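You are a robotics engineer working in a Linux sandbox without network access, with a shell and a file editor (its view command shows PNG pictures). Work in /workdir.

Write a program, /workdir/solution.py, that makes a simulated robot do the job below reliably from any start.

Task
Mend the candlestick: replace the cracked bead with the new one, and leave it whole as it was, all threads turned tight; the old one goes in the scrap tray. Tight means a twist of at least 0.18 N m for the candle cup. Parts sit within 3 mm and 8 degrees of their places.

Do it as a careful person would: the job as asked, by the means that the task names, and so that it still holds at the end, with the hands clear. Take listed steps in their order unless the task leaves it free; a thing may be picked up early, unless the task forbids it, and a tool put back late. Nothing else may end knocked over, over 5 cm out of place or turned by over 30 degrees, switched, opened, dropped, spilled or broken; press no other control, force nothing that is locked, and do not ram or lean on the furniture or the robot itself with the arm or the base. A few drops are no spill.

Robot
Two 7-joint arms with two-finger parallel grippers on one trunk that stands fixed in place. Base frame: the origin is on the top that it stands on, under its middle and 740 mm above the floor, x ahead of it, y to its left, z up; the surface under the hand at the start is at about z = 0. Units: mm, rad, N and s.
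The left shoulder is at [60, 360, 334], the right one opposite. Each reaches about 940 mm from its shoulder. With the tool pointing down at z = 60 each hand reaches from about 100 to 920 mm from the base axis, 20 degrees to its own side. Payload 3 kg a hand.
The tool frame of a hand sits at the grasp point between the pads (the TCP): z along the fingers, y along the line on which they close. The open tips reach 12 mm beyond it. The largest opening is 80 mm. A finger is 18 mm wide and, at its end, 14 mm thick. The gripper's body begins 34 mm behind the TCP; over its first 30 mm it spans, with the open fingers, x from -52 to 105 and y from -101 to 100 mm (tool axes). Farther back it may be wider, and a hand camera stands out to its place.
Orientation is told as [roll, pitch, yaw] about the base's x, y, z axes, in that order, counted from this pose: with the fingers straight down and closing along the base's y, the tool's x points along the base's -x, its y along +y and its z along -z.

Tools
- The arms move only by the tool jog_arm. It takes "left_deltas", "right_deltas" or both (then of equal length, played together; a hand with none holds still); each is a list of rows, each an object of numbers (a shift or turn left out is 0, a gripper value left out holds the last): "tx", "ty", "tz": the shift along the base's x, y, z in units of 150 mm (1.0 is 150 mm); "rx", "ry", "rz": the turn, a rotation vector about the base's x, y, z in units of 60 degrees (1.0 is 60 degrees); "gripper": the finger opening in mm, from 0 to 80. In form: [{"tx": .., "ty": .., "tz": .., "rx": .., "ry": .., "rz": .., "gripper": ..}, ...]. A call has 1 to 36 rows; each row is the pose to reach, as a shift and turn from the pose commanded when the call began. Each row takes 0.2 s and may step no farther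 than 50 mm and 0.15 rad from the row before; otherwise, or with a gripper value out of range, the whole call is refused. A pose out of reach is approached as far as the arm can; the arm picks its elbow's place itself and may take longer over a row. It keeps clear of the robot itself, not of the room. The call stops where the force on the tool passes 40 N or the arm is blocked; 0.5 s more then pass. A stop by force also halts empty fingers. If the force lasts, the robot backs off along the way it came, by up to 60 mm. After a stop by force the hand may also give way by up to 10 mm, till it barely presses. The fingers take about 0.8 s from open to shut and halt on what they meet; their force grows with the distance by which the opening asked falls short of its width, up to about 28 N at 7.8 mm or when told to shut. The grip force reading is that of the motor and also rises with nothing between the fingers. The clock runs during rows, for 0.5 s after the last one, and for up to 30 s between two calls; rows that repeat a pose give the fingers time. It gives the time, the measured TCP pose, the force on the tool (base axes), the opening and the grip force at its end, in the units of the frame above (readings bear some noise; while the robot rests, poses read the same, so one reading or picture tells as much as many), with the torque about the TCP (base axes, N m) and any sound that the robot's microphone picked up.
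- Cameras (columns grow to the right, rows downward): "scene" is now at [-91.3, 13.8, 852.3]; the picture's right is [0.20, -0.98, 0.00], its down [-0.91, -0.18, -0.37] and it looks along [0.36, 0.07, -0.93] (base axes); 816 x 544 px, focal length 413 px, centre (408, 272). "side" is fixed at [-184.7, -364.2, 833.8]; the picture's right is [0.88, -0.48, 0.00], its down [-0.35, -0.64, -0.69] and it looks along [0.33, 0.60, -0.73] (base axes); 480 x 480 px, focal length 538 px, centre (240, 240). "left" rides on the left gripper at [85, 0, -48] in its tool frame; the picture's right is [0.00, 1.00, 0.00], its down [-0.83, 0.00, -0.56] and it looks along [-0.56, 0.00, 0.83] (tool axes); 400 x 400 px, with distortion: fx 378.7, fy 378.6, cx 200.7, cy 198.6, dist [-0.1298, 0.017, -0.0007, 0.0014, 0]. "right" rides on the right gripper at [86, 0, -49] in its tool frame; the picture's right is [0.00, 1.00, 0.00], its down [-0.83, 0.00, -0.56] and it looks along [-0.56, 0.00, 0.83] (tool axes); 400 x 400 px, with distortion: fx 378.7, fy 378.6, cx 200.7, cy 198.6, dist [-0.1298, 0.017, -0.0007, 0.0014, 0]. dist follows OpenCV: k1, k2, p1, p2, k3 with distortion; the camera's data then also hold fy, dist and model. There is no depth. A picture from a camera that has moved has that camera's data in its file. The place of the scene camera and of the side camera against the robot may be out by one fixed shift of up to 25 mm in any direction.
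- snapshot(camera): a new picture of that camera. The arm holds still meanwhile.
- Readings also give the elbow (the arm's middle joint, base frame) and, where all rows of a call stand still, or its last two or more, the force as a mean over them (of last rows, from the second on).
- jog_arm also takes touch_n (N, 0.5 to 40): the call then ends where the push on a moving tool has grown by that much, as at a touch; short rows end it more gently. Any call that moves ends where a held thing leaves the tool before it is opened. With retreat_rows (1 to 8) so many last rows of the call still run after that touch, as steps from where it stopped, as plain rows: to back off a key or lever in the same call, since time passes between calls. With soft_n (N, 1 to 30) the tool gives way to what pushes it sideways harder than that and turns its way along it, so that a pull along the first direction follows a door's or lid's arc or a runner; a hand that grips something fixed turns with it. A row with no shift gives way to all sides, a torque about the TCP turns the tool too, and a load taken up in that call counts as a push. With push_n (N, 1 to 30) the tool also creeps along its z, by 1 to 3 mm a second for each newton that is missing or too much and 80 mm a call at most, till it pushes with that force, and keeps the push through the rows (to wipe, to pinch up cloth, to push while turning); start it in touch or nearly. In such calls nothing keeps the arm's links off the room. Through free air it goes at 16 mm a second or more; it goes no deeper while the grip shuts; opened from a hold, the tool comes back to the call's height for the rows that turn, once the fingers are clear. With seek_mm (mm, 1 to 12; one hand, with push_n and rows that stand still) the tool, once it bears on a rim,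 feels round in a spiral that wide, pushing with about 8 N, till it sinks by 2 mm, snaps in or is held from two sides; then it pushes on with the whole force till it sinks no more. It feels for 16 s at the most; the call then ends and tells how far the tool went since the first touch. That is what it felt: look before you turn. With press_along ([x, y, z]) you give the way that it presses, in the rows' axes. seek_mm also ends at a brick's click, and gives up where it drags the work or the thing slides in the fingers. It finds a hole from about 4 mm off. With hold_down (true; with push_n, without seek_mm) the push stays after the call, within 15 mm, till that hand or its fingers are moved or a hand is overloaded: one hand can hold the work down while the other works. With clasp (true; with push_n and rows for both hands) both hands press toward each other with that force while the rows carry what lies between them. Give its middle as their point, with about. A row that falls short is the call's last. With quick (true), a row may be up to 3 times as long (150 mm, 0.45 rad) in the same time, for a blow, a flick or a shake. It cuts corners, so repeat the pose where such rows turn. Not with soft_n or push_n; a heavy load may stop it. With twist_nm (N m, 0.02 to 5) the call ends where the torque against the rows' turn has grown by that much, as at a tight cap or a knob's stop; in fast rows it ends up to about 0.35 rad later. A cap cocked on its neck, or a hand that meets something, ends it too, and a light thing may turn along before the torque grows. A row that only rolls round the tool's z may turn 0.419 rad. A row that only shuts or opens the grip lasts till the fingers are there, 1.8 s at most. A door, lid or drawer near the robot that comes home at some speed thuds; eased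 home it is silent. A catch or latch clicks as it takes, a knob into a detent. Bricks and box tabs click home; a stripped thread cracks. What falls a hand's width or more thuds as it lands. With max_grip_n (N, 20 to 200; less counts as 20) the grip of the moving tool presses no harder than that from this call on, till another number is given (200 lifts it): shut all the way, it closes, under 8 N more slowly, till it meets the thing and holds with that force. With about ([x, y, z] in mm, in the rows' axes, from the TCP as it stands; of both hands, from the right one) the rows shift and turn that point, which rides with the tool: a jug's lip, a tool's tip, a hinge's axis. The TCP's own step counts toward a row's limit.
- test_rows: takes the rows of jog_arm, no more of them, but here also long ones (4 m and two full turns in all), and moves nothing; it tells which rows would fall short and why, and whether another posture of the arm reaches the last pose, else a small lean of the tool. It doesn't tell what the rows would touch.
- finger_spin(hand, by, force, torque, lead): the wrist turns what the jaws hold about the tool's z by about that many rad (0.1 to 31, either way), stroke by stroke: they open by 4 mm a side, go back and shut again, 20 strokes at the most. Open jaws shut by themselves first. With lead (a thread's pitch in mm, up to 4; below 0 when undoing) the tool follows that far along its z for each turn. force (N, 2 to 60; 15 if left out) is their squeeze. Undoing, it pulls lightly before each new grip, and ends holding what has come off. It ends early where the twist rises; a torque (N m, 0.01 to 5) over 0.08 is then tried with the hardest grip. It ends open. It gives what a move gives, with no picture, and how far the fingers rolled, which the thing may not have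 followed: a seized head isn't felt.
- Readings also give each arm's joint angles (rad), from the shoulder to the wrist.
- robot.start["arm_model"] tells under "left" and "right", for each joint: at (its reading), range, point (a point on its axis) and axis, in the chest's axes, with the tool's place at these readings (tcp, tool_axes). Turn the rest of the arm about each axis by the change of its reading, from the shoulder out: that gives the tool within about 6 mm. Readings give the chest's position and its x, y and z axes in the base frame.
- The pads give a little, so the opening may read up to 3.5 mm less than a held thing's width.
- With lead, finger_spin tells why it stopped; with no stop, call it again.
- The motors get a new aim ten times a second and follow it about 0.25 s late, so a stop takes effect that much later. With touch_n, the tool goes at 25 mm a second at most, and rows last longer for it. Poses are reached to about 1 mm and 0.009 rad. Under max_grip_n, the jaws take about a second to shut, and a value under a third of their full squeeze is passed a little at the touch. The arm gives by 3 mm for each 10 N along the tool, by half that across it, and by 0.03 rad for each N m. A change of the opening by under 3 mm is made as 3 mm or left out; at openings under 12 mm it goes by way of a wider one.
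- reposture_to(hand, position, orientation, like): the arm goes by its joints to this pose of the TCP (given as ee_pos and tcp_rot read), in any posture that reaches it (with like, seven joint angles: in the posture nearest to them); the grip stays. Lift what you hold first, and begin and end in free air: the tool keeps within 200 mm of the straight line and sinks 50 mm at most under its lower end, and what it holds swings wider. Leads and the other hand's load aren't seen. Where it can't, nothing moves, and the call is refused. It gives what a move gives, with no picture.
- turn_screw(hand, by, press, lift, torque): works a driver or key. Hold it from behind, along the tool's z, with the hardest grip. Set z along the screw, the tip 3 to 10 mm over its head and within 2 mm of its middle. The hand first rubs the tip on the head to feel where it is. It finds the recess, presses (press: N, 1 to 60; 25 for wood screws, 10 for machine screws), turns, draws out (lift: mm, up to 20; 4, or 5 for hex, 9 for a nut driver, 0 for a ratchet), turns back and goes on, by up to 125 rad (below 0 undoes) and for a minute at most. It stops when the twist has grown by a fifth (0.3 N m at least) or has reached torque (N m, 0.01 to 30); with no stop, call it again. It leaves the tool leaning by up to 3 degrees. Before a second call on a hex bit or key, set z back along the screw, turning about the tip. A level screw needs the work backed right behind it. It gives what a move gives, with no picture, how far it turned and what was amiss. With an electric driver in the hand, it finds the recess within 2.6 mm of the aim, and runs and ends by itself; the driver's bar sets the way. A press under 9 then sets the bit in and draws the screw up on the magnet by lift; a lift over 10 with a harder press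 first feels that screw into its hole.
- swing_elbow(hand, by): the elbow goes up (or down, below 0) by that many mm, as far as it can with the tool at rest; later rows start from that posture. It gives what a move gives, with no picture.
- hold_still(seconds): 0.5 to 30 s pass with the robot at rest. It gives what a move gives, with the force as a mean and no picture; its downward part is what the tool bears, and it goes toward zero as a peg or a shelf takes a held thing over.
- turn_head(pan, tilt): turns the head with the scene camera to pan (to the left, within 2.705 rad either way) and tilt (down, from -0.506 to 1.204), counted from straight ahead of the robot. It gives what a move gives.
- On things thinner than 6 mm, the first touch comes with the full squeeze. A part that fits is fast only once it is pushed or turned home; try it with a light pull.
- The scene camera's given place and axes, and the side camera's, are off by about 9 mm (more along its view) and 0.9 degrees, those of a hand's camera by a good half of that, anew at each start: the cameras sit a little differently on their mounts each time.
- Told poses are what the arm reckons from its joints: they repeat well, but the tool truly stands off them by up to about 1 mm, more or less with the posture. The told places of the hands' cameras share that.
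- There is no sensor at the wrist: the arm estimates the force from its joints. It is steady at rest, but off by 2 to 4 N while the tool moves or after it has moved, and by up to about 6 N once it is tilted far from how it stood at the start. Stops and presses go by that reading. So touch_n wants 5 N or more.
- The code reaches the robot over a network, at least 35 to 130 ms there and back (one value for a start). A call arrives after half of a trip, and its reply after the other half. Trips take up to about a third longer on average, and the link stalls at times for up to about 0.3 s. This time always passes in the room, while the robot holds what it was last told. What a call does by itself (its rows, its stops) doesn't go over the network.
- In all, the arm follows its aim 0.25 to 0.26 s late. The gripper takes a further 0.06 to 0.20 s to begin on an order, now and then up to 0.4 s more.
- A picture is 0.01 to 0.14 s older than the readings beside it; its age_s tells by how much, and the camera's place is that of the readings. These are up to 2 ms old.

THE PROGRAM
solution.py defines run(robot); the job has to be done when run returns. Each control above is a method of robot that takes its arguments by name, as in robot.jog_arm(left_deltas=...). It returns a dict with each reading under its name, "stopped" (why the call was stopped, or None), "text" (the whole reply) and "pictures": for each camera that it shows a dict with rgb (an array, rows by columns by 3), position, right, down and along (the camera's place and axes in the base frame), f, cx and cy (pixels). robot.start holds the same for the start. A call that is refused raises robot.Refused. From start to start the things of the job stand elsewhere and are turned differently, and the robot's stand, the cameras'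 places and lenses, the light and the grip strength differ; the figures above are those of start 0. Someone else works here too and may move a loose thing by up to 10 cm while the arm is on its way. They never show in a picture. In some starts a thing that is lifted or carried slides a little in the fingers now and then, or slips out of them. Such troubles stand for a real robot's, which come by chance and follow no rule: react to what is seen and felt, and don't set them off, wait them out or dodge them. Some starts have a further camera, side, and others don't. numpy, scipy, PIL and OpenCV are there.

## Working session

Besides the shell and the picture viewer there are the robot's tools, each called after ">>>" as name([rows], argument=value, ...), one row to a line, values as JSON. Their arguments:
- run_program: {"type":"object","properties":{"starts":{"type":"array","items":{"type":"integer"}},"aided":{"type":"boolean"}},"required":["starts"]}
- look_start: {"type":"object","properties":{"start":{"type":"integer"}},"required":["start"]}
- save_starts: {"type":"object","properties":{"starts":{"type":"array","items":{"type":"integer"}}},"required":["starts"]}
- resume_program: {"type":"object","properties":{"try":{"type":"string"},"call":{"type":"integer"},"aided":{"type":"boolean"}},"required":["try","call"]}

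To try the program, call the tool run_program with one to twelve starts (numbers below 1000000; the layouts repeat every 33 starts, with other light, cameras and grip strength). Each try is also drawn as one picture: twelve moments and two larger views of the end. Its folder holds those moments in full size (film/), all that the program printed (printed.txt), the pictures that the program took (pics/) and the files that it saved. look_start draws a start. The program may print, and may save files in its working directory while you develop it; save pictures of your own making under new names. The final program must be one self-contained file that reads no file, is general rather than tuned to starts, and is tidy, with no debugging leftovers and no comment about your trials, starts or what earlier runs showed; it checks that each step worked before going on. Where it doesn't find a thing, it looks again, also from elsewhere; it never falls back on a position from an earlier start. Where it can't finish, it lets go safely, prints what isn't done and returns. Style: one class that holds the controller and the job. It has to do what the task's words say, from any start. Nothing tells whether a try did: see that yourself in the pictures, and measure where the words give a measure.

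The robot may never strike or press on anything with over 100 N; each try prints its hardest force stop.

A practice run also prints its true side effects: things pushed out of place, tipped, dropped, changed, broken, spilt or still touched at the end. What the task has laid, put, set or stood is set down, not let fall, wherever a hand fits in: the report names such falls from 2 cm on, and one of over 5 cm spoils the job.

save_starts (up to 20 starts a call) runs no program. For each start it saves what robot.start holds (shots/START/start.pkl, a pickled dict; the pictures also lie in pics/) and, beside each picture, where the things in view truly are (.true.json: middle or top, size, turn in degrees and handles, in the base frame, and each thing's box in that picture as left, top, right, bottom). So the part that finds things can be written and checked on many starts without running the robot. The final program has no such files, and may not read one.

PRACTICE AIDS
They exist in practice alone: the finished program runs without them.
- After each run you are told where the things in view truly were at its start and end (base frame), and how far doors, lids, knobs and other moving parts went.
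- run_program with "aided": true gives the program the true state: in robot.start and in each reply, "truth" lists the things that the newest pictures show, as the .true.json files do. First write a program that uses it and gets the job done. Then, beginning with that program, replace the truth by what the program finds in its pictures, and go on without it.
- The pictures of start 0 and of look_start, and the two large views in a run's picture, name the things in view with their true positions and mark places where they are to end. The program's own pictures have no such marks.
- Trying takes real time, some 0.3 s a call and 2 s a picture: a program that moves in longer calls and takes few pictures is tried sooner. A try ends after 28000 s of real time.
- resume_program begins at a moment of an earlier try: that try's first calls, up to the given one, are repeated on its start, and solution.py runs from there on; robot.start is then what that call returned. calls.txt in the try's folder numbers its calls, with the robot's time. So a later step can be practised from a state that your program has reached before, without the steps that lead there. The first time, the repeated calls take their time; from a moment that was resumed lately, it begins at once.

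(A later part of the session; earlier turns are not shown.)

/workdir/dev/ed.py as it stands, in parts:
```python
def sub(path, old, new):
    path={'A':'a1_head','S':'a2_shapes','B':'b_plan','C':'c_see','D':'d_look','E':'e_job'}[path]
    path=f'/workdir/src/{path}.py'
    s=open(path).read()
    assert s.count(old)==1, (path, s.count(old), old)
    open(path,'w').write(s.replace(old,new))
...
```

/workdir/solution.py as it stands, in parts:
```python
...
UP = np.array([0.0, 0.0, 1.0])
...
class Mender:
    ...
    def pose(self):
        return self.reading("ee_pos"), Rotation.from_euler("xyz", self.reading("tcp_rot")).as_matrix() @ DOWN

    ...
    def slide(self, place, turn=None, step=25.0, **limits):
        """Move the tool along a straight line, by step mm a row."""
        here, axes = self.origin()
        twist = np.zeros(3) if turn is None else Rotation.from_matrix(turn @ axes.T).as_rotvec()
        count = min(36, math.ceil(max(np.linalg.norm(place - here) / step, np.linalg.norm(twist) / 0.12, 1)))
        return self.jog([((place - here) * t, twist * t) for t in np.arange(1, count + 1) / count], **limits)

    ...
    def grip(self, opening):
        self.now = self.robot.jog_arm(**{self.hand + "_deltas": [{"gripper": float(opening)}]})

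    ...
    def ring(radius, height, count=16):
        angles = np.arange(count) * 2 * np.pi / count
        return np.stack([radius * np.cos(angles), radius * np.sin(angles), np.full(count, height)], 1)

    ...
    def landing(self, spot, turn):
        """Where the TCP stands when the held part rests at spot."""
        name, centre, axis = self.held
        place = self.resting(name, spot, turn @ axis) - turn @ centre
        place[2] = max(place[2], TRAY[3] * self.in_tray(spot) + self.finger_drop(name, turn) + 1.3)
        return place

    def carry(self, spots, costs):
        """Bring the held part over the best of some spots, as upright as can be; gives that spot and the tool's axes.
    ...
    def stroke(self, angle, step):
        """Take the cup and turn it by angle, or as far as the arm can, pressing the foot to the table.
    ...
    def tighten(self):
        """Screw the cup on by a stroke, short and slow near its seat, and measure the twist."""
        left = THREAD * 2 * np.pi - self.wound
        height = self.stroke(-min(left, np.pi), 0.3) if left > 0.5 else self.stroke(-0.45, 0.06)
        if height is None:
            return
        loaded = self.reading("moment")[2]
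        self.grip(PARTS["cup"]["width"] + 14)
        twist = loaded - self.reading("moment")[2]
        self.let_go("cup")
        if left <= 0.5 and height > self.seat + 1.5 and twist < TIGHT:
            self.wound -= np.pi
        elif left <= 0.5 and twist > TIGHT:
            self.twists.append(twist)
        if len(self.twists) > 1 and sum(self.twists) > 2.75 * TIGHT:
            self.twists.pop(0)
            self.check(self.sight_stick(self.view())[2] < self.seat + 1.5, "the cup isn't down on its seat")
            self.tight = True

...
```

```bash
cd /workdir && for s in 112 113 114 115 116 117 118 119 120 121 25 43; do echo == $s; grep -E "push_n|wound" runs/034_start$s/log.txt | sed -E 's/.*jog_arm (\{[^}]*\}).* yaw ([-0-9.]*) F(\[[^]]*\]) M(\[[^]]*\]).*foot (.*) cup (.*)/\1 M\4 foot \5 cup \6/' | cut -c1-170; done | head -220
```

```text
== 112
{'push_n': 11.424} M[-0.03, 0.03, 0.01] foot [130, 146, 81] y-75 t0 cup [130, 146, 173] y-24 t0
{'push_n': 11.34} M[0.17, 0.0, 0.14] foot [130, 146, 81] y-75 t0 cup [130, 146, 173] y156 t0
{'push_n': 11.172} M[-0.09, 0.12, 0.14] foot [130, 146, 81] y-75 t0 cup [130, 146, 174] y-24 t0
{'push_n': 11.382} M[0.01, -0.15, 0.1] foot [130, 146, 81] y-75 t0 cup [130, 145, 175] y156 t0
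{'push_n': 11.424} M[0.33, 0.3, 0.11] foot [130, 146, 81] y-75 t0 cup [130, 146, 175] y-25 t0
{'push_n': 11.129999999999999} M[0.0, 0.23, 0.06] foot [130, 145, 81] y-75 t0 cup [130, 145, 175] y156 t0
{'push_n': 11.088} M[0.03, 0.14, 0.18] foot [129, 146, 81] y-74 t0 cup [129, 145, 176] y-24 t0
{'push_n': 11.466} M[0.22, -0.08, -0.04] foot [129, 146, 81] y-74 t0 cup [130, 145, 176] y156 t1
{'push_n': 11.424} M[-0.08, 0.03, 0.04] foot [129, 145, 81] y-74 t0 cup [129, 145, 175] y-9 t0
   wound 3.14 twists () M [0.03, 0.03, -0.03] rel 64.0
{'push_n': 11.466} M[-0.04, 0.14, -0.05] foot [129, 146, 81] y-75 t0 cup [129, 146, 175] y170 t0
   wound 6.28 twists () M [-0.02, -0.02, -0.07] rel 244.0
{'push_n': 11.466} M[-0.05, 0.09, 0.06] foot [129, 145, 81] y-75 t0 cup [129, 145, 174] y-10 t0
   wound 9.42 twists () M [0.05, 0.05, 0.04] rel 65.0
{'push_n': 11.382} M[-0.22, 0.0, 0.05] foot [129, 145, 81] y-75 t0 cup [129, 145, 174] y170 t0
   wound 12.57 twists () M [0.06, 0.05, 0.02] rel 245.0
{'push_n': 11.213999999999999} M[0.04, -0.02, 0.05] foot [129, 146, 81] y-75 t0 cup [129, 146, 173] y-11 t0
   wound 15.71 twists () M [0.04, 0.04, -0.01] rel 64.0
{'push_n': 11.297999999999998} M[-0.18, 0.0, 0.08] foot [129, 146, 81] y-75 t0 cup [129, 146, 173] y170 t0
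   wound 18.85 twists () M [0.08, 0.08, 0.09] rel 245.0
{'push_n': 11.256} M[0.07, 0.03, 0.31] foot [128, 147, 81] y-78 t0 cup [128, 147, 173] y145 t0
   wound 19.30 twists (0.30) M [0.01, 0.01, 0.06] rel 223.0
{'push_n': 11.424} M[-0.06, 0.13, 0.24] foot [129, 148, 81] y-86 t0 cup [129, 148, 173] y126 t0
   wound 19.75 twists (0.30) M [0.1, 0.11, 0.0] rel 212.0
{'push_n': 11.256} M[0.13, -0.05, 0.23] foot [129, 148, 81] y-92 t0 cup [129, 148, 173] y118 t0
   wound 20.20 twists (0.30) M [0.07, 0.08, 0.06] rel 210.0
{'push_n': 11.297999999999998} M[-0.01, -0.03, 0.15] foot [129, 150, 81] y-96 t0 cup [129, 150, 173] y113 t0
   wound 20.65 twists (0.30) M [-0.01, 0.0, 0.0] rel 209.0
{'push_n': 11.508} M[0.08, 0.28, 0.33] foot [129, 150, 81] y-110 t0 cup [129, 150, 173] y99 t0
   wound 21.10 twists (0.23) M [0.1, -0.03, 0] rel 209.0
== 113
{'push_n': 14.0} M[-0.09, -0.44, -0.01] foot [238, -17, 81] y-74 t0 cup [238, -17, 173] y-23 t0
{'push_n': 14.0} M[0.17, -0.05, -0.09] foot [238, -17, 81] y-74 t0 cup [238, -17, 174] y157 t0
{'push_n': 14.0} M[0.07, -0.2, 0.04] foot [238, -17, 81] y-73 t0 cup [238, -17, 174] y-23 t0
{'push_n': 14.0} M[-0.07, -0.06, 0.0] foot [238, -18, 81] y-73 t0 cup [238, -18, 175] y157 t0
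{'push_n': 14.0} M[0.06, 0.13, 0.11] foot [238, -18, 81] y-73 t0 cup [238, -18, 175] y-23 t0
{'push_n': 14.0} M[0.11, -0.06, 0.0] foot [238, -18, 81] y-73 t0 cup [238, -18, 175] y157 t0
{'push_n': 14.0} M[-0.02, 0.09, -0.01] foot [238, -18, 81] y-73 t0 cup [238, -19, 176] y-23 t0
{'push_n': 14.0} M[0.01, -0.07, -0.03] foot [238, -19, 81] y-73 t0 cup [238, -19, 176] y157 t0
{'push_n': 14.0} M[0.08, 0.08, 0.03] foot [238, -19, 81] y-73 t0 cup [238, -19, 176] y-173 t0
   wound 3.14 twists () M [0.12, 0.12, -0.1] rel 260.0
{'push_n': 14.0} M[0.01, -0.26, 0.16] foot [237, -19, 81] y-73 t0 cup [237, -19, 175] y7 t0
   wound 6.28 twists () M [0.08, 0.09, -0.13] rel 80.0
{'push_n': 14.0} M[-0.11, -0.35, 0.14] foot [237, -19, 81] y-73 t0 cup [237, -19, 174] y-173 t0
   wound 9.42 twists () M [0.13, 0.14, -0.09] rel 260.0
{'push_n': 14.0} M[0.12, 0.24, 0.19] foot [237, -19, 81] y-73 t0 cup [237, -19, 174] y7 t0
   wound 12.57 twists () M [0.14, 0.13, 0.02] rel 80.0
{'push_n': 14.0} M[-0.05, -0.05, 0.11] foot [238, -19, 81] y-73 t0 cup [238, -19, 173] y-173 t0
   wound 15.71 twists () M [0.04, 0.04, -0.12] rel 260.0
{'push_n': 14.0} M[0.0, -0.1, 0.13] foot [238, -19, 81] y-74 t0 cup [238, -19, 173] y7 t0
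   wound 18.85 twists () M [0.06, 0.06, -0.12] rel 81.0
{'push_n': 14.0} M[-0.21, -0.13, 0.34] foot [239, -21, 81] y-77 t0 cup [239, -21, 173] y-18 t0
   wound 19.30 twists (0.42) M [-0.08, -0.08, -0.14] rel 59.0
{'push_n': 14.0} M[-0.32, -0.04, 0.29] foot [240, -23, 81] y-83 t0 cup [239, -23, 173] y-42 t0
   wound 19.75 twists (0.25) M [0.04, -0.1, 0] rel 41.0
== 114
{'push_n': 12.684} M[0.32, 0.02, 0.24] foot [240, -79, 81] y134 t0 cup [240, -79, 173] y-175 t0
{'push_n': 12.222} M[0.14, -0.15, 0.1] foot [240, -79, 81] y134 t0 cup [240, -79, 173] y5 t0
{'push_n': 12.642} M[0.36, -0.13, 0.12] foot [240, -79, 81] y134 t0 cup [240, -79, 174] y-175 t0
{'push_n': 12.6} M[0.39, 0.04, 0.1] foot [240, -78, 81] y134 t0 cup [240, -78, 174] y5 t0
{'push_n': 12.642} M[0.29, -0.44, 0.1] foot [240, -78, 81] y134 t0 cup [240, -78, 175] y-175 t0
{'push_n': 12.473999999999998} M[0.42, -0.13, 0.24] foot [240, -78, 81] y135 t0 cup [240, -78, 175] y5 t0
{'push_n': 12.6} M[0.26, -0.3, 0.24] foot [240, -78, 81] y135 t0 cup [240, -78, 176] y-175 t0
{'push_n': 12.725999999999999} M[0.2, -0.06, -0.04] foot [240, -78, 81] y135 t0 cup [241, -78, 176] y5 t0
{'push_n': 12.978} M[0.01, 0.13, 0.12] foot [240, -78, 81] y135 t0 cup [240, -78, 175] y95 t0
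   wound 3.14 twists () M [0.12, 0.11, 0.0] rel 320.0
{'push_n': 12.684} M[0.42, -0.01, 0.16] foot [240, -78, 81] y135 t0 cup [240, -78, 175] y-85 t0
   wound 6.28 twists () M [0.17, 0.16, 0.01] rel 140.0
{'push_n': 12.6} M[-0.01, 0.26, -0.01] foot [240, -78, 81] y135 t0 cup [240, -78, 174] y95 t0
   wound 9.42 twists () M [-0.04, -0.03, -0.06] rel 320.0
{'push_n': 12.473999999999998} M[0.04, 0.23, 0.15] foot [240, -78, 81] y134 t0 cup [240, -78, 174] y-85 t0
   wound 12.57 twists () M [0.18, 0.2, 0.05] rel 141.0
{'push_n': 12.852} M[0.24, 0.1, 0.05] foot [240, -78, 81] y134 t0 cup [240, -78, 173] y94 t0
   wound 15.71 twists () M [0.05, 0.05, -0.22] rel 320.0
{'push_n': 12.557999999999998} M[0.33, -0.06, 0.25] foot [240, -78, 81] y134 t0 cup [240, -78, 173] y-86 t0
   wound 18.85 twists () M [0.2, 0.21, 0.09] rel 140.0
{'push_n': 12.684} M[0.22, 0.22, 0.43] foot [241, -78, 81] y133 t0 cup [241, -78, 173] y-111 t0
   wound 19.30 twists (0.29) M [0.14, 0.13, -0.04] rel 116.0
{'push_n': 12.432} M[0.04, 0.03, 0.41] foot [242, -79, 81] y130 t0 cup [242, -79, 173] y-124 t0
   wound 19.75 twists (0.34) M [0.08, -0.15, 0] rel 106.0
== 115
{'push_n': 12.936} M[-0.07, 0.0, -0.14] foot [50, 184, 81] y-75 t0 cup [50, 184, 173] y-24 t0
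{'push_n': 12.978} M[-0.08, -0.19, -0.01] foot [50, 184, 81] y-75 t0 cup [50, 184, 173] y96 t0
{'push_n': 13.104} M[-0.02, 0.13, -0.21] foot [50, 184, 81] y-75 t0 cup [50, 184, 174] y-144 t0
{'push_n': 13.104} M[-0.21, -0.14, -0.04] foot [50, 184, 81] y-75 t0 cup [50, 184, 174] y-24 t0
{'push_n': 12.936} M[-0.04, -0.49, -0.06] foot [50, 184, 81] y-75 t0 cup [50, 184, 174] y96 t0
{'push_n': 12.852} M[-0.12, 0.05, -0.03] foot [50, 184, 81] y-75 t0 cup [50, 184, 175] y-144 t0
{'push_n': 13.272} M[-0.29, 0.02, -0.09] foot [50, 184, 81] y-74 t0 cup [50, 184, 175] y-24 t0
{'push_n': 13.062} M[-0.01, -0.04, -0.18] foot [51, 184, 81] y-74 t0 cup [51, 184, 175] y96 t0
{'push_n': 13.02} M[-0.01, 0.04, -0.17] foot [51, 184, 81] y-74 t0 cup [51, 184, 176] y-145 t0
{'push_n': 12.893999999999998} M[-0.08, -0.11, -0.11] foot [51, 184, 81] y-74 t0 cup [51, 185, 176] y-25 t0
{'push_n': 13.104} M[-0.04, -0.02, -0.18] foot [51, 185, 81] y-74 t0 cup [51, 185, 176] y95 t0
{'push_n': 12.893999999999998} M[0.08, -0.15, -0.28] foot [50, 185, 81] y-74 t0 cup [50, 185, 176] y-55 t0
   wound 2.09 twists () M [-0.22, -0.22, -0.17] rel 19.0
{'push_n': 13.104} M[0.1, -0.06, -0.14] foot [50, 185, 81] y-74 t0 cup [50, 185, 175] y-176 t0
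   wound 4.19 twists () M [-0.2, -0.2, -0.12] rel 258.0
{'push_n': 12.936} M[-0.02, -0.13, -0.17] foot [50, 185, 81] y-75 t0 cup [50, 186, 175] y64 t0
   wound 6.28 twists () M [-0.2, -0.19, -0.15] rel 139.0
{'push_n': 12.978} M[-0.16, -0.31, -0.27] foot [49, 185, 81] y-75 t0 cup [49, 185, 175] y-55 t0
   wound 8.38 twists () M [-0.24, -0.24, -0.14] rel 20.0
{'push_n': 13.062} M[0.17, -0.05, -0.22] foot [49, 186, 81] y-75 t0 cup [49, 186, 174] y-175 t0
   wound 10.47 twists () M [-0.13, -0.13, -0.23] rel 260.0
{'push_n': 13.104} M[-0.03, -0.1, -0.14] foot [49, 186, 81] y-76 t0 cup [49, 186, 174] y65 t0
   wound 12.57 twists () M [-0.31, -0.3, -0.25] rel 141.0
{'push_n': 13.02} M[0.09, -0.35, -0.15] foot [49, 186, 81] y-76 t0 cup [49, 186, 174] y-55 t0
   wound 14.66 twists () M [-0.31, -0.3, -0.27] rel 21.0
{'push_n': 12.893999999999998} M[-0.13, -0.07, -0.15] foot [48, 186, 81] y-76 t0 cup [49, 187, 173] y-175 t0
   wound 16.76 twists () M [-0.13, -0.14, -0.2] rel 261.0
{'push_n': 12.893999999999998} M[-0.07, -0.06, -0.19] foot [48, 187, 81] y-77 t0 cup [48, 187, 173] y65 t0
   wound 18.85 twists () M [-0.23, -0.22, -0.23] rel 142.0
{'push_n': 12.936} M[-0.03, -0.06, 0.1] foot [46, 187, 81] y-80 t0 cup [46, 187, 173] y40 t0
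   wound 19.30 twists () M [-0.08, -0.08, -0.2] rel 120.0
{'push_n': 12.852} M[0.02, -0.05, 0.16] foot [46, 189, 81] y-85 t0 cup [46, 189, 173] y23 t0
   wound 19.75 twists () M [-0.02, -0.02, -0.24] rel 108.0
{'push_n': 13.062} M[-0.13, -0.13, 0.08] foot [45, 190, 81] y-88 t0 cup [45, 190, 173] y13 t0
   wound 20.20 twists (0.23) M [-0.15, -0.17, -0.23] rel 101.0
{'push_n': 12.978} M[-0.02, -0.15, 0.38] foot [44, 191, 81] y-91 t0 cup [44, 191, 173] y9 t0
   wound 20.65 twists (0.48) M [-0.12, -0.18, 0] rel 100.0
== 116
{'push_n': 12.137999999999998} M[-0.13, -0.04, 0.17] foot [100, 158, 81] y-99 t0 cup [100, 158, 173] y-47 t0
{'push_n': 12.264} M[-0.16, 0.12, 0.19] foot [100, 158, 81] y-98 t0 cup [100, 158, 174] y133 t0
{'push_n': 12.389999999999999} M[-0.16, 0.12, 0.2] foot [100, 158, 81] y-98 t0 cup [100, 159, 174] y-48 t0
{'push_n': 12.137999999999998} M[-0.05, -0.03, 0.24] foot [101, 159, 81] y-97 t0 cup [101, 159, 175] y132 t0
{'push_n': 12.306} M[-0.17, 0.04, 0.21] foot [101, 159, 81] y-97 t0 cup [101, 159, 175] y-48 t0
{'push_n': 12.18} M[-0.08, -0.13, 0.16] foot [101, 159, 81] y-97 t0 cup [101, 159, 175] y131 t0
{'push_n': 12.222} M[-0.12, 0.11, 0.05] foot [101, 159, 81] y-97 t0 cup [101, 160, 176] y-49 t0
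{'push_n': 12.306} M[-0.07, 0.15, 0.1] foot [101, 160, 81] y-96 t0 cup [101, 161, 176] y131 t0
{'push_n': 12.264} M[-0.24, 0.0, 0.15] foot [101, 160, 81] y-96 t0 cup [101, 160, 175] y-124 t0
   wound 3.14 twists () M [0.12, 0.12, 0.09] rel 332.0
{'push_n': 12.306} M[-0.18, 0.04, 0.15] foot [101, 160, 81] y-96 t0 cup [101, 161, 175] y56 t0
   wound 6.28 twists () M [0.15, 0.15, 0.06] rel 152.0
{'push_n': 12.347999999999999} M[-0.33, -0.26, 0.13] foot [101, 161, 81] y-97 t0 cup [101, 161, 175] y-124 t0
   wound 9.42 twists () M [0.11, 0.11, 0.12] rel 333.0
{'push_n': 12.096} M[-0.26, -0.1, 0.12] foot [101, 161, 81] y-97 t0 cup [101, 161, 174] y56 t0
   wound 12.57 twists () M [0.12, 0.11, 0.06] rel 153.0
{'push_n': 12.053999999999998} M[-0.21, 0.01, 0.15] foot [101, 161, 81] y-97 t0 cup [101, 161, 173] y-124 t0
   wound 15.71 twists () M [0.18, 0.18, 0.09] rel 333.0
{'push_n': 11.969999999999999} M[0.06, -0.14, 0.1] foot [100, 162, 81] y-98 t0 cup [101, 162, 173] y56 t0
   wound 18.85 twists () M [0.0, 0.0, 0.09] rel 154.0
{'push_n': 12.053999999999998} M[-0.04, 0.17, 0.32] foot [99, 163, 81] y-103 t0 cup [99, 164, 173] y31 t0
   wound 19.30 twists (0.21) M [0.11, 0.12, 0.06] rel 134.0
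{'push_n': 12.137999999999998} M[0.12, -0.43, 0.56] foot [97, 165, 81] y-109 t0 cup [97, 165, 173] y10 t0
   wound 19.75 twists (0.39) M [0.17, 0.11, 0] rel 119.0
== 117
{'push_n': 14.0} M[-0.14, 0.06, -0.2] foot [92, 205, 81] y-101 t0 cup [91, 205, 173] y-50 t0
{'push_n': 14.0} M[-0.01, -0.1, 0.02] foot [92, 205, 81] y-101 t0 cup [92, 205, 173] y9 t0
{'push_n': 14.0} M[-0.11, 0.12, 0.03] foot [92, 205, 81] y-101 t0 cup [92, 205, 173] y69 t0
{'push_n': 14.0} M[-0.05, -0.05, -0.02] foot [92, 205, 81] y-101 t0 cup [92, 206, 174] y129 t0
{'push_n': 14.0} M[-0.28, -0.04, -0.05] foot [92, 205, 81] y-101 t0 cup [92, 206, 174] y-172 t0
{'push_n': 14.0} M[-0.38, 0.04, 0.02] foot [92, 206, 81] y-101 t0 cup [92, 206, 174] y-112 t0
{'push_n': 14.0} M[-0.2, 0.18, 0.06] foot [92, 206, 81] y-101 t0 cup [92, 206, 174] y-52 t0
{'push_n': 14.0} M[-0.2, 0.04, -0.07] foot [92, 206, 81] y-101 t0 cup [92, 206, 174] y8 t0
{'push_n': 14.0} M[-0.25, 0.19, -0.08] foot [92, 206, 81] y-101 t0 cup [92, 206, 174] y68 t0
{'push_n': 14.0} M[-0.22, 0.12, 0.06] foot [92, 206, 81] y-100 t0 cup [92, 206, 175] y128 t0
{'push_n': 14.0} M[-0.17, 0.11, -0.02] foot [92, 206, 81] y-100 t0 cup [92, 207, 175] y-172 t0
{'push_n': 14.0} M[-0.36, 0.19, 0.06] foot [92, 206, 81] y-100 t0 cup [92, 206, 175] y-112 t0
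{'push_n': 14.0} M[0.01, -0.16, -0.04] foot [92, 207, 81] y-100 t0 cup [92, 207, 175] y-52 t0
{'push_n': 14.0} M[-0.07, 0.02, -0.07] foot [92, 207, 81] y-100 t0 cup [92, 207, 175] y8 t0
{'push_n': 14.0} M[-0.23, 0.12, 0.04] foot [92, 207, 81] y-100 t0 cup [92, 207, 175] y68 t0
{'push_n': 14.0} M[-0.29, 0.02, -0.01] foot [92, 207, 81] y-100 t0 cup [92, 207, 175] y127 t0
{'push_n': 14.0} M[-0.47, 0.21, 0.1] foot [92, 207, 81] y-100 t0 cup [92, 207, 176] y-173 t0
{'push_n': 14.0} M[-0.16, 0.33, -0.05] foot [92, 207, 81] y-100 t0 cup [92, 208, 176] y-113 t0
{'push_n': 14.0} M[0.01, 0.09, -0.08] foot [92, 207, 81] y-100 t0 cup [92, 207, 176] y-53 t0
{'push_n': 14.0} M[-0.18, 0.01, -0.03] foot [92, 207, 81] y-100 t0 cup [92, 208, 176] y7 t0
{'push_n': 14.0} M[0.15, -0.12, -0.02] foot [92, 206, 81] y-100 t0 cup [92, 207, 176] y-127 t0
   wound 1.05 twists () M [-0.01, -0.01, -0.06] rel 333.0
{'push_n': 14.0} M[-0.26, -0.04, 0.01] foot [92, 206, 81] y-100 t0 cup [92, 206, 176] y174 t0
   wound 2.09 twists () M [-0.02, -0.02, -0.08] rel 274.0
{'push_n': 14.0} M[-0.1, -0.14, -0.03] foot [92, 206, 81] y-100 t0 cup [92, 206, 175] y114 t0
   wound 3.14 twists () M [-0.02, -0.02, -0.01] rel 214.0
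{'push_n': 14.0} M[-0.27, 0.02, -0.05] foot [92, 207, 81] y-100 t0 cup [92, 207, 175] y54 t0
   wound 4.19 twists () M [-0.05, -0.05, -0.1] rel 154.0
{'push_n': 14.0} M[-0.04, 0.09, -0.05] foot [92, 207, 81] y-100 t0 cup [92, 207, 175] y-5 t0
   wound 5.24 twists () M [-0.04, -0.03, -0.07] rel 95.0
{'push_n': 14.0} M[-0.07, -0.15, -0.01] foot [92, 206, 81] y-100 t0 cup [92, 206, 175] y-65 t0
   wound 6.28 twists () M [0.01, 0.01, -0.08] rel 35.0
{'push_n': 14.0} M[-0.17, 0.04, 0.03] foot [92, 206, 81] y-100 t0 cup [92, 206, 175] y-125 t0
   wound 7.33 twists () M [0.04, 0.04, -0.11] rel 335.0
{'push_n': 14.0} M[-0.17, 0.31, 0.01] foot [92, 207, 81] y-100 t0 cup [92, 207, 175] y175 t0
   wound 8.38 twists () M [0.02, 0.02, -0.11] rel 275.0
{'push_n': 14.0} M[0.3, -0.12, -0.13] foot [92, 207, 81] y-100 t0 cup [92, 207, 174] y115 t0
   wound 9.42 twists () M [-0.1, -0.1, -0.04] rel 215.0
{'push_n': 14.0} M[-0.11, -0.04, 0.03] foot [92, 207, 81] y-100 t0 cup [92, 207, 174] y55 t0
   wound 10.47 twists () M [0.0, 0.0, 0.01] rel 155.0
{'push_n': 14.0} M[-0.05, -0.02, -0.08] foot [92, 207, 81] y-100 t0 cup [92, 207, 174] y-4 t0
   wound 11.52 twists () M [-0.07, -0.08, -0.05] rel 96.0
{'push_n': 14.0} M[-0.05, 0.08, -0.08] foot [92, 207, 81] y-100 t0 cup [92, 207, 174] y-64 t0
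   wound 12.57 twists () M [-0.09, -0.1, -0.03] rel 36.0
{'push_n': 14.0} M[-0.1, 0.26, 0.13] foot [92, 207, 81] y-100 t0 cup [92, 207, 174] y-124 t0
   wound 13.61 twists () M [0.1, 0.1, -0.06] rel 336.0
{'push_n': 14.0} M[0.14, 0.11, 0.08] foot [92, 207, 81] y-100 t0 cup [92, 207, 174] y176 t0
   wound 14.66 twists () M [0.07, 0.08, 0.02] rel 276.0
{'push_n': 14.0} M[0.03, 0.22, -0.07] foot [92, 207, 81] y-100 t0 cup [92, 207, 173] y116 t0
   wound 15.71 twists () M [-0.04, -0.04, 0.01] rel 216.0
{'push_n': 14.0} M[-0.27, -0.25, -0.01] foot [92, 207, 81] y-100 t0 cup [92, 207, 173] y57 t0
   wound 16.76 twists () M [-0.05, -0.05, -0.05] rel 157.0
{'push_n': 14.0} M[-0.12, -0.11, -0.08] foot [92, 207, 81] y-100 t0 cup [92, 207, 173] y-23 t0
   wound 18.15 twists () M [-0.06, -0.06, -0.02] rel 77.0
{'push_n': 14.0} M[-0.02, 0.05, -0.04] foot [92, 207, 81] y-100 t0 cup [92, 208, 173] y-63 t0
   wound 18.85 twists () M [-0.09, -0.09, -0.04] rel 37.0
{'push_n': 14.0} M[0.02, 0.22, 0.11] foot [90, 209, 81] y-104 t0 cup [91, 209, 173] y-88 t0
   wound 19.30 twists (0.19) M [-0.08, -0.08, -0.02] rel 16.0
{'push_n': 14.0} M[0.08, -0.18, 0.31] foot [90, 210, 81] y-107 t0 cup [90, 210, 173] y-108 t0
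   wound 19.75 twists (0.19, 0.30) M [0.01, 0.01, -0.07] rel 359.0
{'push_n': 14.0} M[0.17, -0.03, 0.51] foot [90, 212, 81] y-114 t0 cup [90, 212, 173] y-122 t0
   wound 20.20 twists (0.30, 0.49) M [0.02, -0.1, 0] rel 352.0
== 118
{'push_n': 12.893999999999998} M[0.2, 0.1, 0.1] foot [138, 25, 81] y70 t0 cup [138, 25, 173] y121 t0
{'push_n': 13.272} M[0.09, -0.11, 0.05] foot [138, 25, 81] y70 t0 cup [138, 25, 173] y-59 t0
{'push_n': 12.936} M[0.25, 0.47, 0.28] foot [138, 25, 81] y70 t0 cup [138, 25, 174] y121 t0
{'push_n': 12.893999999999998} M[0.35, 0.32, -0.03] foot [138, 25, 81] y70 t0 cup [138, 25, 174] y-59 t0
{'push_n': 13.272} M[0.35, -0.19, -0.08] foot [138, 25, 81] y70 t0 cup [138, 25, 175] y120 t0
{'push_n': 12.725999999999999} M[0.28, 0.26, -0.14] foot [138, 25, 81] y70 t0 cup [138, 25, 175] y-60 t0
{'push_n': 13.104} M[0.03, -0.2, 0.1] foot [138, 25, 81] y70 t0 cup [138, 25, 176] y120 t0
{'push_n': 12.978} M[0.08, 0.08, -0.17] foot [138, 25, 81] y70 t0 cup [139, 25, 176] y-60 t0
{'push_n': 12.852} M[0.2, 0.04, 0.03] foot [139, 25, 81] y70 t0 cup [139, 25, 176] y-90 t0
   wound 3.14 twists () M [0.05, 0.05, 0.17] rel 200.0
{'push_n': 13.062} M[0.15, -0.06, 0.13] foot [139, 26, 81] y70 t0 cup [139, 26, 175] y91 t0
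   wound 6.28 twists () M [0.1, 0.1, -0.07] rel 21.0
```

```bash
cd /workdir && ls runs/034_start112 runs/030_start108; cat runs/034_start112/printed.txt | head -20; for f in runs/034_start112/*.txt runs/034_start112/*.json; do echo $f; wc $f; done; ls exp dev; tail -5 runs/034_start112/calls.txt
```

```text
runs/030_start108:
calls.txt
film
film.png
pics
printed.txt
solution.py

runs/034_start112:
calls.txt
data.pkl
film
film.png
log.txt
pics
printed.txt
solution.py
1 The candlestick is mended.
runs/034_start112/calls.txt
 359 1436 7490 runs/034_start112/calls.txt
runs/034_start112/log.txt
  357  5379 33051 runs/034_start112/log.txt
runs/034_start112/printed.txt
 1  5 29 runs/034_start112/printed.txt
runs/034_start112/*.json
dev:
base.py
bench.py
caps.pkl
cem.py
col.py
col2.py
e1.py
e10.py
e11.py
e12.py
e13.py
e14.py
e2.py
e3.py
e4.py
e5.py
e6.py
e7.py
e8.py
e9.py
ed.py
geo.py
heights.py
kin.py
kin2.py
lay.py
log.py
mock.py
mont.py
probs.pkl
rec.py
sh.sh
slides.py
sph.py
study.py
t1.py
t10.py
t11.py
t12.py
t13.py
t14.py
t15.py
t16.py
t17.py
t18.py
t2.py
t20.py
t21.py
t22.py
t23.py
t24.py
t25.py
t26.py
t27.py
t28.py
t29.py
t3.py
t30.py
t31.py
t32.py
t33.py
t34.py
t35.py
t36.py
t37.py
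t4.py
t5.py
t6.py
t7.py
t8.py
t9.py
vload.py

exp:
e1.py
e2.py
p5.py
p6.py
p7.py
p8.py
p9.py
355 557.1 s snapshot
356 560.2 s reposture_to
357 561.7 s reposture_to
358 563.4 s reposture_to
359 564.7 s reposture_towc: 'runs/034_start112/*.json': No such file or directory
```

```bash
cd /workdir && for s in 112 113 114 115 116 117 118 119 120 121 25 43; do echo == $s; grep -E "push_n|wound" runs/034_start$s/log.txt | sed -E 's/.*jog_arm (\{[^}]*\}).* yaw ([-0-9.]*) F(\[[^]]*\]) M(\[[^]]*\]).*foot (.*) cup (.*)/\1 F\3 M\4 foot \5 cup \6/' | grep -B1 -E "wound (18.85|19|2[0-9]\.)" | grep -v '^--' | paste - - | sed -E 's/\{.push_n.: ([0-9.]{4})[0-9]*\}/\1/; s/t0//g' | cut -c1-190; done
```

```text
== 112
11.2 F[0.9, -2.3, 15.6] M[-0.18, 0.0, 0.08] foot [129, 146, 81] y-75  cup [129, 146, 173] y170 	   wound 18.85 twists () M [0.08, 0.08, 0.09] rel 245.0
11.2 F[-1.8, -1.0, 12.1] M[0.07, 0.03, 0.31] foot [128, 147, 81] y-78  cup [128, 147, 173] y145 	   wound 19.30 twists (0.30) M [0.01, 0.01, 0.06] rel 223.0
11.4 F[1.0, 0.8, 9.7] M[-0.06, 0.13, 0.24] foot [129, 148, 81] y-86  cup [129, 148, 173] y126 	   wound 19.75 twists (0.30) M [0.1, 0.11, 0.0] rel 212.0
11.2 F[0.8, -0.5, 9.8] M[0.13, -0.05, 0.23] foot [129, 148, 81] y-92  cup [129, 148, 173] y118 	   wound 20.20 twists (0.30) M [0.07, 0.08, 0.06] rel 210.0
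11.2 F[-0.5, 1.7, 10.1] M[-0.01, -0.03, 0.15] foot [129, 150, 81] y-96  cup [129, 150, 173] y113 	   wound 20.65 twists (0.30) M [-0.01, 0.0, 0.0] rel 209.0
11.5 F[1.6, -2.8, 12.1] M[0.08, 0.28, 0.33] foot [129, 150, 81] y-110  cup [129, 150, 173] y99 	   wound 21.10 twists (0.23) M [0.1, -0.03, 0] rel 209.0
== 113
14.0 F[-1.8, 6.3, 13.3] M[0.0, -0.1, 0.13] foot [238, -19, 81] y-74  cup [238, -19, 173] y7 	   wound 18.85 twists () M [0.06, 0.06, -0.12] rel 81.0
14.0 F[-1.4, 0.3, 13.8] M[-0.21, -0.13, 0.34] foot [239, -21, 81] y-77  cup [239, -21, 173] y-18 	   wound 19.30 twists (0.42) M [-0.08, -0.08, -0.14] rel 59.0
14.0 F[-1.0, 3.4, 14.7] M[-0.32, -0.04, 0.29] foot [240, -23, 81] y-83  cup [239, -23, 173] y-42 	   wound 19.75 twists (0.25) M [0.04, -0.1, 0] rel 41.0
== 114
12.5 F[-2.7, 1.4, 10.9] M[0.33, -0.06, 0.25] foot [240, -78, 81] y134  cup [240, -78, 173] y-86 	   wound 18.85 twists () M [0.2, 0.21, 0.09] rel 140.0
12.6 F[0.1, 3.1, 11.5] M[0.22, 0.22, 0.43] foot [241, -78, 81] y133  cup [241, -78, 173] y-111 	   wound 19.30 twists (0.29) M [0.14, 0.13, -0.04] rel 116.0
12.4 F[0.7, 1.2, 11.3] M[0.04, 0.03, 0.41] foot [242, -79, 81] y130  cup [242, -79, 173] y-124 	   wound 19.75 twists (0.34) M [0.08, -0.15, 0] rel 106.0
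== 115
12.8 F[-1.4, -4.9, 14.2] M[-0.07, -0.06, -0.19] foot [48, 187, 81] y-77  cup [48, 187, 173] y65 	   wound 18.85 twists () M [-0.23, -0.22, -0.23] rel 142.0
12.9 F[-2.5, -2.2, 12.0] M[-0.03, -0.06, 0.1] foot [46, 187, 81] y-80  cup [46, 187, 173] y40 	   wound 19.30 twists () M [-0.08, -0.08, -0.2] rel 120.0
12.8 F[-0.2, -0.9, 11.8] M[0.02, -0.05, 0.16] foot [46, 189, 81] y-85  cup [46, 189, 173] y23 	   wound 19.75 twists () M [-0.02, -0.02, -0.24] rel 108.0
13.0 F[0.5, -2.3, 12.8] M[-0.13, -0.13, 0.08] foot [45, 190, 81] y-88  cup [45, 190, 173] y13 	   wound 20.20 twists (0.23) M [-0.15, -0.17, -0.23] rel 101.0
12.9 F[-1.4, -1.2, 12.0] M[-0.02, -0.15, 0.38] foot [44, 191, 81] y-91  cup [44, 191, 173] y9 	   wound 20.65 twists (0.48) M [-0.12, -0.18, 0] rel 100.0
== 116
11.9 F[-1.4, -2.2, 11.2] M[0.06, -0.14, 0.1] foot [100, 162, 81] y-98  cup [101, 162, 173] y56 	   wound 18.85 twists () M [0.0, 0.0, 0.09] rel 154.0
12.0 F[-0.2, -3.0, 12.3] M[-0.04, 0.17, 0.32] foot [99, 163, 81] y-103  cup [99, 164, 173] y31 	   wound 19.30 twists (0.21) M [0.11, 0.12, 0.06] rel 134.0
12.1 F[-0.9, -0.1, 12.7] M[0.12, -0.43, 0.56] foot [97, 165, 81] y-109  cup [97, 165, 173] y10 	   wound 19.75 twists (0.39) M [0.17, 0.11, 0] rel 119.0
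== 117
14.0 F[0.4, -6.4, 13.6] M[-0.02, 0.05, -0.04] foot [92, 207, 81] y-100  cup [92, 208, 173] y-63 	   wound 18.85 twists () M [-0.09, -0.09, -0.04] rel 37.0
14.0 F[-1.6, -0.1, 13.0] M[0.02, 0.22, 0.11] foot [90, 209, 81] y-104  cup [91, 209, 173] y-88 	   wound 19.30 twists (0.19) M [-0.08, -0.08, -0.02] rel 16.0
14.0 F[-1.9, -1.3, 12.8] M[0.08, -0.18, 0.31] foot [90, 210, 81] y-107  cup [90, 210, 173] y-108 	   wound 19.75 twists (0.19, 0.30) M [0.01, 0.01, -0.07] rel 359.0
14.0 F[-1.5, -0.6, 12.5] M[0.17, -0.03, 0.51] foot [90, 212, 81] y-114  cup [90, 212, 173] y-122 	   wound 20.20 twists (0.30, 0.49) M [0.02, -0.1, 0] rel 352.0
== 118
13.1 F[-0.8, 0.3, 11.4] M[-0.01, -0.14, -0.05] foot [140, 31, 81] y62  cup [140, 30, 173] y91 	   wound 18.85 twists () M [-0.09, -0.09, -0.23] rel 29.0
13.1 F[0.4, -4.3, 10.7] M[-0.02, 0.1, 0.15] foot [139, 32, 81] y62  cup [139, 32, 173] y66 	   wound 19.30 twists () M [0.03, 0.05, 0.02] rel 4.0
13.0 F[-0.6, -1.5, 10.4] M[0.2, 0.06, 0.26] foot [139, 32, 81] y61  cup [139, 32, 173] y47 	   wound 19.75 twists (0.21) M [0.05, 0.05, 0.08] rel 346.0
13.0 F[1.0, -3.4, 12.3] M[0.14, 0.06, 0.47] foot [140, 32, 81] y52  cup [140, 32, 173] y37 	   wound 20.20 twists (0.42) M [0.07, -0.05, 0] rel 345.0
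== 119
12.8 F[-1.2, -2.3, 11.8] M[-0.07, 0.04, 0.12] foot [123, 3, 81] y-85  cup [123, 3, 173] y70 	   wound 18.85 twists () M [0.12, 0.13, -0.06] rel 155.0
12.4 F[-1.8, -5.5, 12.8] M[0.11, -0.21, 0.48] foot [123, 5, 81] y-88  cup [123, 5, 173] y45 	   wound 19.30 twists (0.25) M [0.23, 0.23, 0.05] rel 133.0
12.6 F[-1.0, -0.1, 10.3] M[0.02, 0.15, 0.08] foot [123, 6, 81] y-92  cup [123, 6, 173] y28 	   wound 19.75 twists (0.25) M [-0.04, -0.04, -0.02] rel 120.0
12.6 F[-1.5, -3.9, 9.4] M[0.18, -0.17, 0.34] foot [123, 7, 81] y-96  cup [123, 7, 173] y23 	   wound 20.20 twists (0.25, 0.20) M [0.14, 0.14, -0.11] rel 119.0
12.5 F[1.5, -2.0, 8.5] M[-0.15, 0.0, 0.27] foot [123, 7, 81] y-104  cup [123, 7, 173] y14 	   wound 20.65 twists (0.20, 0.25) M [0.03, 0.04, 0] rel 118.0
== 120
13.0 F[0.8, -1.6, 12.6] M[-0.07, 0.13, 0.19] foot [127, 134, 81] y-109  cup [127, 134, 173] y-59 	   wound 18.85 twists () M [0.21, 0.21, 0.0] rel 50.0
12.8 F[0.6, 2.3, 12.4] M[0.04, 0.02, 0.25] foot [127, 135, 81] y-112  cup [127, 135, 173] y-83 	   wound 19.30 twists () M [0.18, 0.19, -0.05] rel 29.0
12.9 F[1.6, 0.6, 10.8] M[-0.06, -0.04, 0.43] foot [126, 136, 81] y-115  cup [126, 136, 173] y-99 	   wound 19.75 twists (0.19) M [0.24, 0.24, -0.11] rel 16.0
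13.1 F[0.4, 1.9, 9.2] M[-0.07, 0.12, 0.46] foot [127, 138, 81] y-122  cup [127, 138, 173] y-107 	   wound 20.20 twists (0.32) M [0.15, -0.05, 0] rel 15.0
== 121
14.0 F[1.8, -3.0, 15.0] M[-0.17, 0.02, 0.06] foot [204, 143, 81] y-122  cup [204, 143, 173] y-174 	   wound 18.85 twists () M [-0.06, -0.08, -0.05] rel 308.0
14.0 F[-2.2, -3.8, 14.8] M[-0.11, 0.08, 0.18] foot [204, 143, 81] y-122  cup [204, 143, 173] y161 	   wound 19.30 twists (0.31) M [-0.13, -0.13, 0.0] rel 283.0
14.0 F[1.5, -1.6, 13.4] M[-0.15, 0.09, 0.52] foot [204, 144, 81] y-124  cup [204, 144, 173] y143 	   wound 19.75 twists (0.51) M [0.0, -0.12, 0] rel 267.0
== 25
10.0 F[-2.2, -2.1, 11.1] M[-0.06, 0.2, 0.06] foot [229, 110, 81] y-92  cup [229, 110, 173] y95 	   wound 18.85 twists () M [0.03, 0.0, -0.12] rel 187.0
10.0 F[-1.7, 1.9, 10.2] M[-0.14, 0.08, 0.18] foot [229, 111, 81] y-93  cup [229, 111, 173] y70 	   wound 19.30 twists (0.27) M [-0.09, -0.09, -0.25] rel 163.0
10.0 F[-1.4, -1.6, 9.7] M[-0.02, -0.11, 0.34] foot [229, 112, 81] y-96  cup [229, 112, 173] y59 	   wound 19.75 twists (0.32) M [0.0, -0.06, 0] rel 155.0
== 43
12.1 F[-0.4, -1.5, 6.6] M[0.05, -0.01, 0.07] foot [156, 128, 81] y-59  cup [156, 128, 173] y-42 	   wound 18.85 twists () M [0.07, 0.06, 0.12] rel 17.0
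12.0 F[-0.5, -1.3, 10.3] M[0.08, -0.27, 0.39] foot [155, 129, 81] y-60  cup [155, 129, 173] y-67 	   wound 19.30 twists (0.28) M [0.11, 0.11, 0.15] rel 353.0
12.1 F[-0.6, -1.8, 10.2] M[0.05, -0.01, 0.32] foot [157, 130, 81] y-66  cup [157, 130, 173] y-87 	   wound 19.75 twists (0.36) M [-0.03, 0.06, 0] rel 339.0
```

```bash
cd /workdir && cp -r src src_ctx8 && cat dev/ed.py && cat exp/p9.py && cat dev/sh.sh
```

```text
def sub(path, old, new):
    path={'A':'a1_head','S':'a2_shapes','B':'b_plan','C':'c_see','D':'d_look','E':'e_job'}[path]
    path=f'/workdir/src/{path}.py'
    s=open(path).read()
    assert s.count(old)==1, (path, s.count(old), old)
    open(path,'w').write(s.replace(old,new))
def between(path, a, b, new):
    path={'A':'a1_head','S':'a2_shapes','B':'b_plan','C':'c_see','D':'d_look','E':'e_job'}[path]
    path=f'/workdir/src/{path}.py'
    s=open(path).read(); i=s.index(a); j=s.index(b,i) if b else len(s)
    open(path,'w').write(s[:i]+new+s[j:])

def prepare(m):
    rng = np.random.default_rng(int(abs(m.now["right_ee_pos"][0] * 10)))
    events = [(n, ph) for n, ph in (("cup", 0), ("small", 0), ("flat", 0), ("cracked", 0), ("new", 1), ("flat", 1), ("small", 1), ("cup", 1))]
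    todo = {events[i] for i in rng.choice(len(events), 2, replace=False, p=np.array([2, 1, 1, 1, 1, 1, 1, 2]) / 10)}
    print("Traceback plan", sorted(todo)); real = m.hop
    def hop(joints):
        ok = real(joints)
        if m.held and m.holding() and (m.held[0], int(m.scrapped)) in todo and rng.uniform() < 0.6:
            todo.discard((m.held[0], int(m.scrapped)))
            print("DROP", m.held[0], m.pose()[0]); m.grip(m.reading("opening") + 6); m.grip(0)
            raise RuntimeError("injected drop")
        return ok
    m.hop = hop
#!/bin/bash
sed 's/stopped in row \([0-9]*\) ([a-z]* hand): the torque grew by the amount asked; the commanded pose is now the measured one/TW\1/; s/stopped in row \([0-9]*\) ([a-z]* hand): the force on the tool changed by as much as was asked[^[]*/TOUCH\1/; s/jog_arm //; s/^ *//; s/, /,/g' runs/$1/log.txt | grep -v "^route 2" | cut -c1-${2:-220}
```

```bash
cd /workdir && python3 - <<'E'
import sys; sys.path.insert(0,'dev')
from ed import *
sub('E','''        height = self.stroke(-min(left, np.pi), 0.3) if left > 0.5 else self.stroke(-0.45, 0.06)
''','''        short = 0.28 if self.twists and left < -0.5 else 0.45
        height = self.stroke(-min(left, np.pi), 0.3) if left > 0.5 else self.stroke(-short, 0.06)
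''')
E
cat > exp/p10.py <<'E'

def prepare(m):
    rng = np.random.default_rng(int(abs(m.now["right_ee_pos"][0] * 10)))
    plan = {"cup": "tip", ("small", "flat")[rng.integers(2)]: ("tip", "crowd")[rng.integers(2)]}
    print("Traceback plan", plan); real = m.set_down
    def set_down(spot, turn):
        name = m.held[0]; what = plan.pop(name, None)
        if what == "tip":
            tilt = Rotation.from_rotvec(turn[:, 1] * (0.85 if name == "cup" else -0.8)).as_matrix()
            if name == "cup" and (tilt @ turn)[2, 0] < 0: tilt = tilt.T
            if name != "cup" and (tilt @ turn)[2, 2] > turn[2, 2]: tilt = tilt.T
            turn = tilt @ turn
            m.slide(m.landing(spot, turn) + 50 * UP, turn); m.slide(m.landing(spot, turn) + 8 * UP, turn, 8, touch_n=10)
            print("DROP", name, m.pose()[0]); m.grip(70); m.slide(m.pose()[0] - 60 * turn[:, 2]); m.grip(0)
            raise RuntimeError("injected drop")
        if what == "crowd":
            other = m.loose["new"][0]
            side = (spot - other) * [1, 1, 0]; side /= np.linalg.norm(side)
            for gap in (46, 52, 60):
                try:
                    spot, turn = m.carry(other * [1, 1, 0] + m.ring(gap, 0, 8), np.zeros(8)); break
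                except LookupError: pass
        return real(spot, turn)
    m.set_down = set_down
E
cat src/*.py dev/log.py exp/p10.py > solution.py && python3 -c "import ast;ast.parse(open('solution.py').read())"
```

```text
(no output)
```

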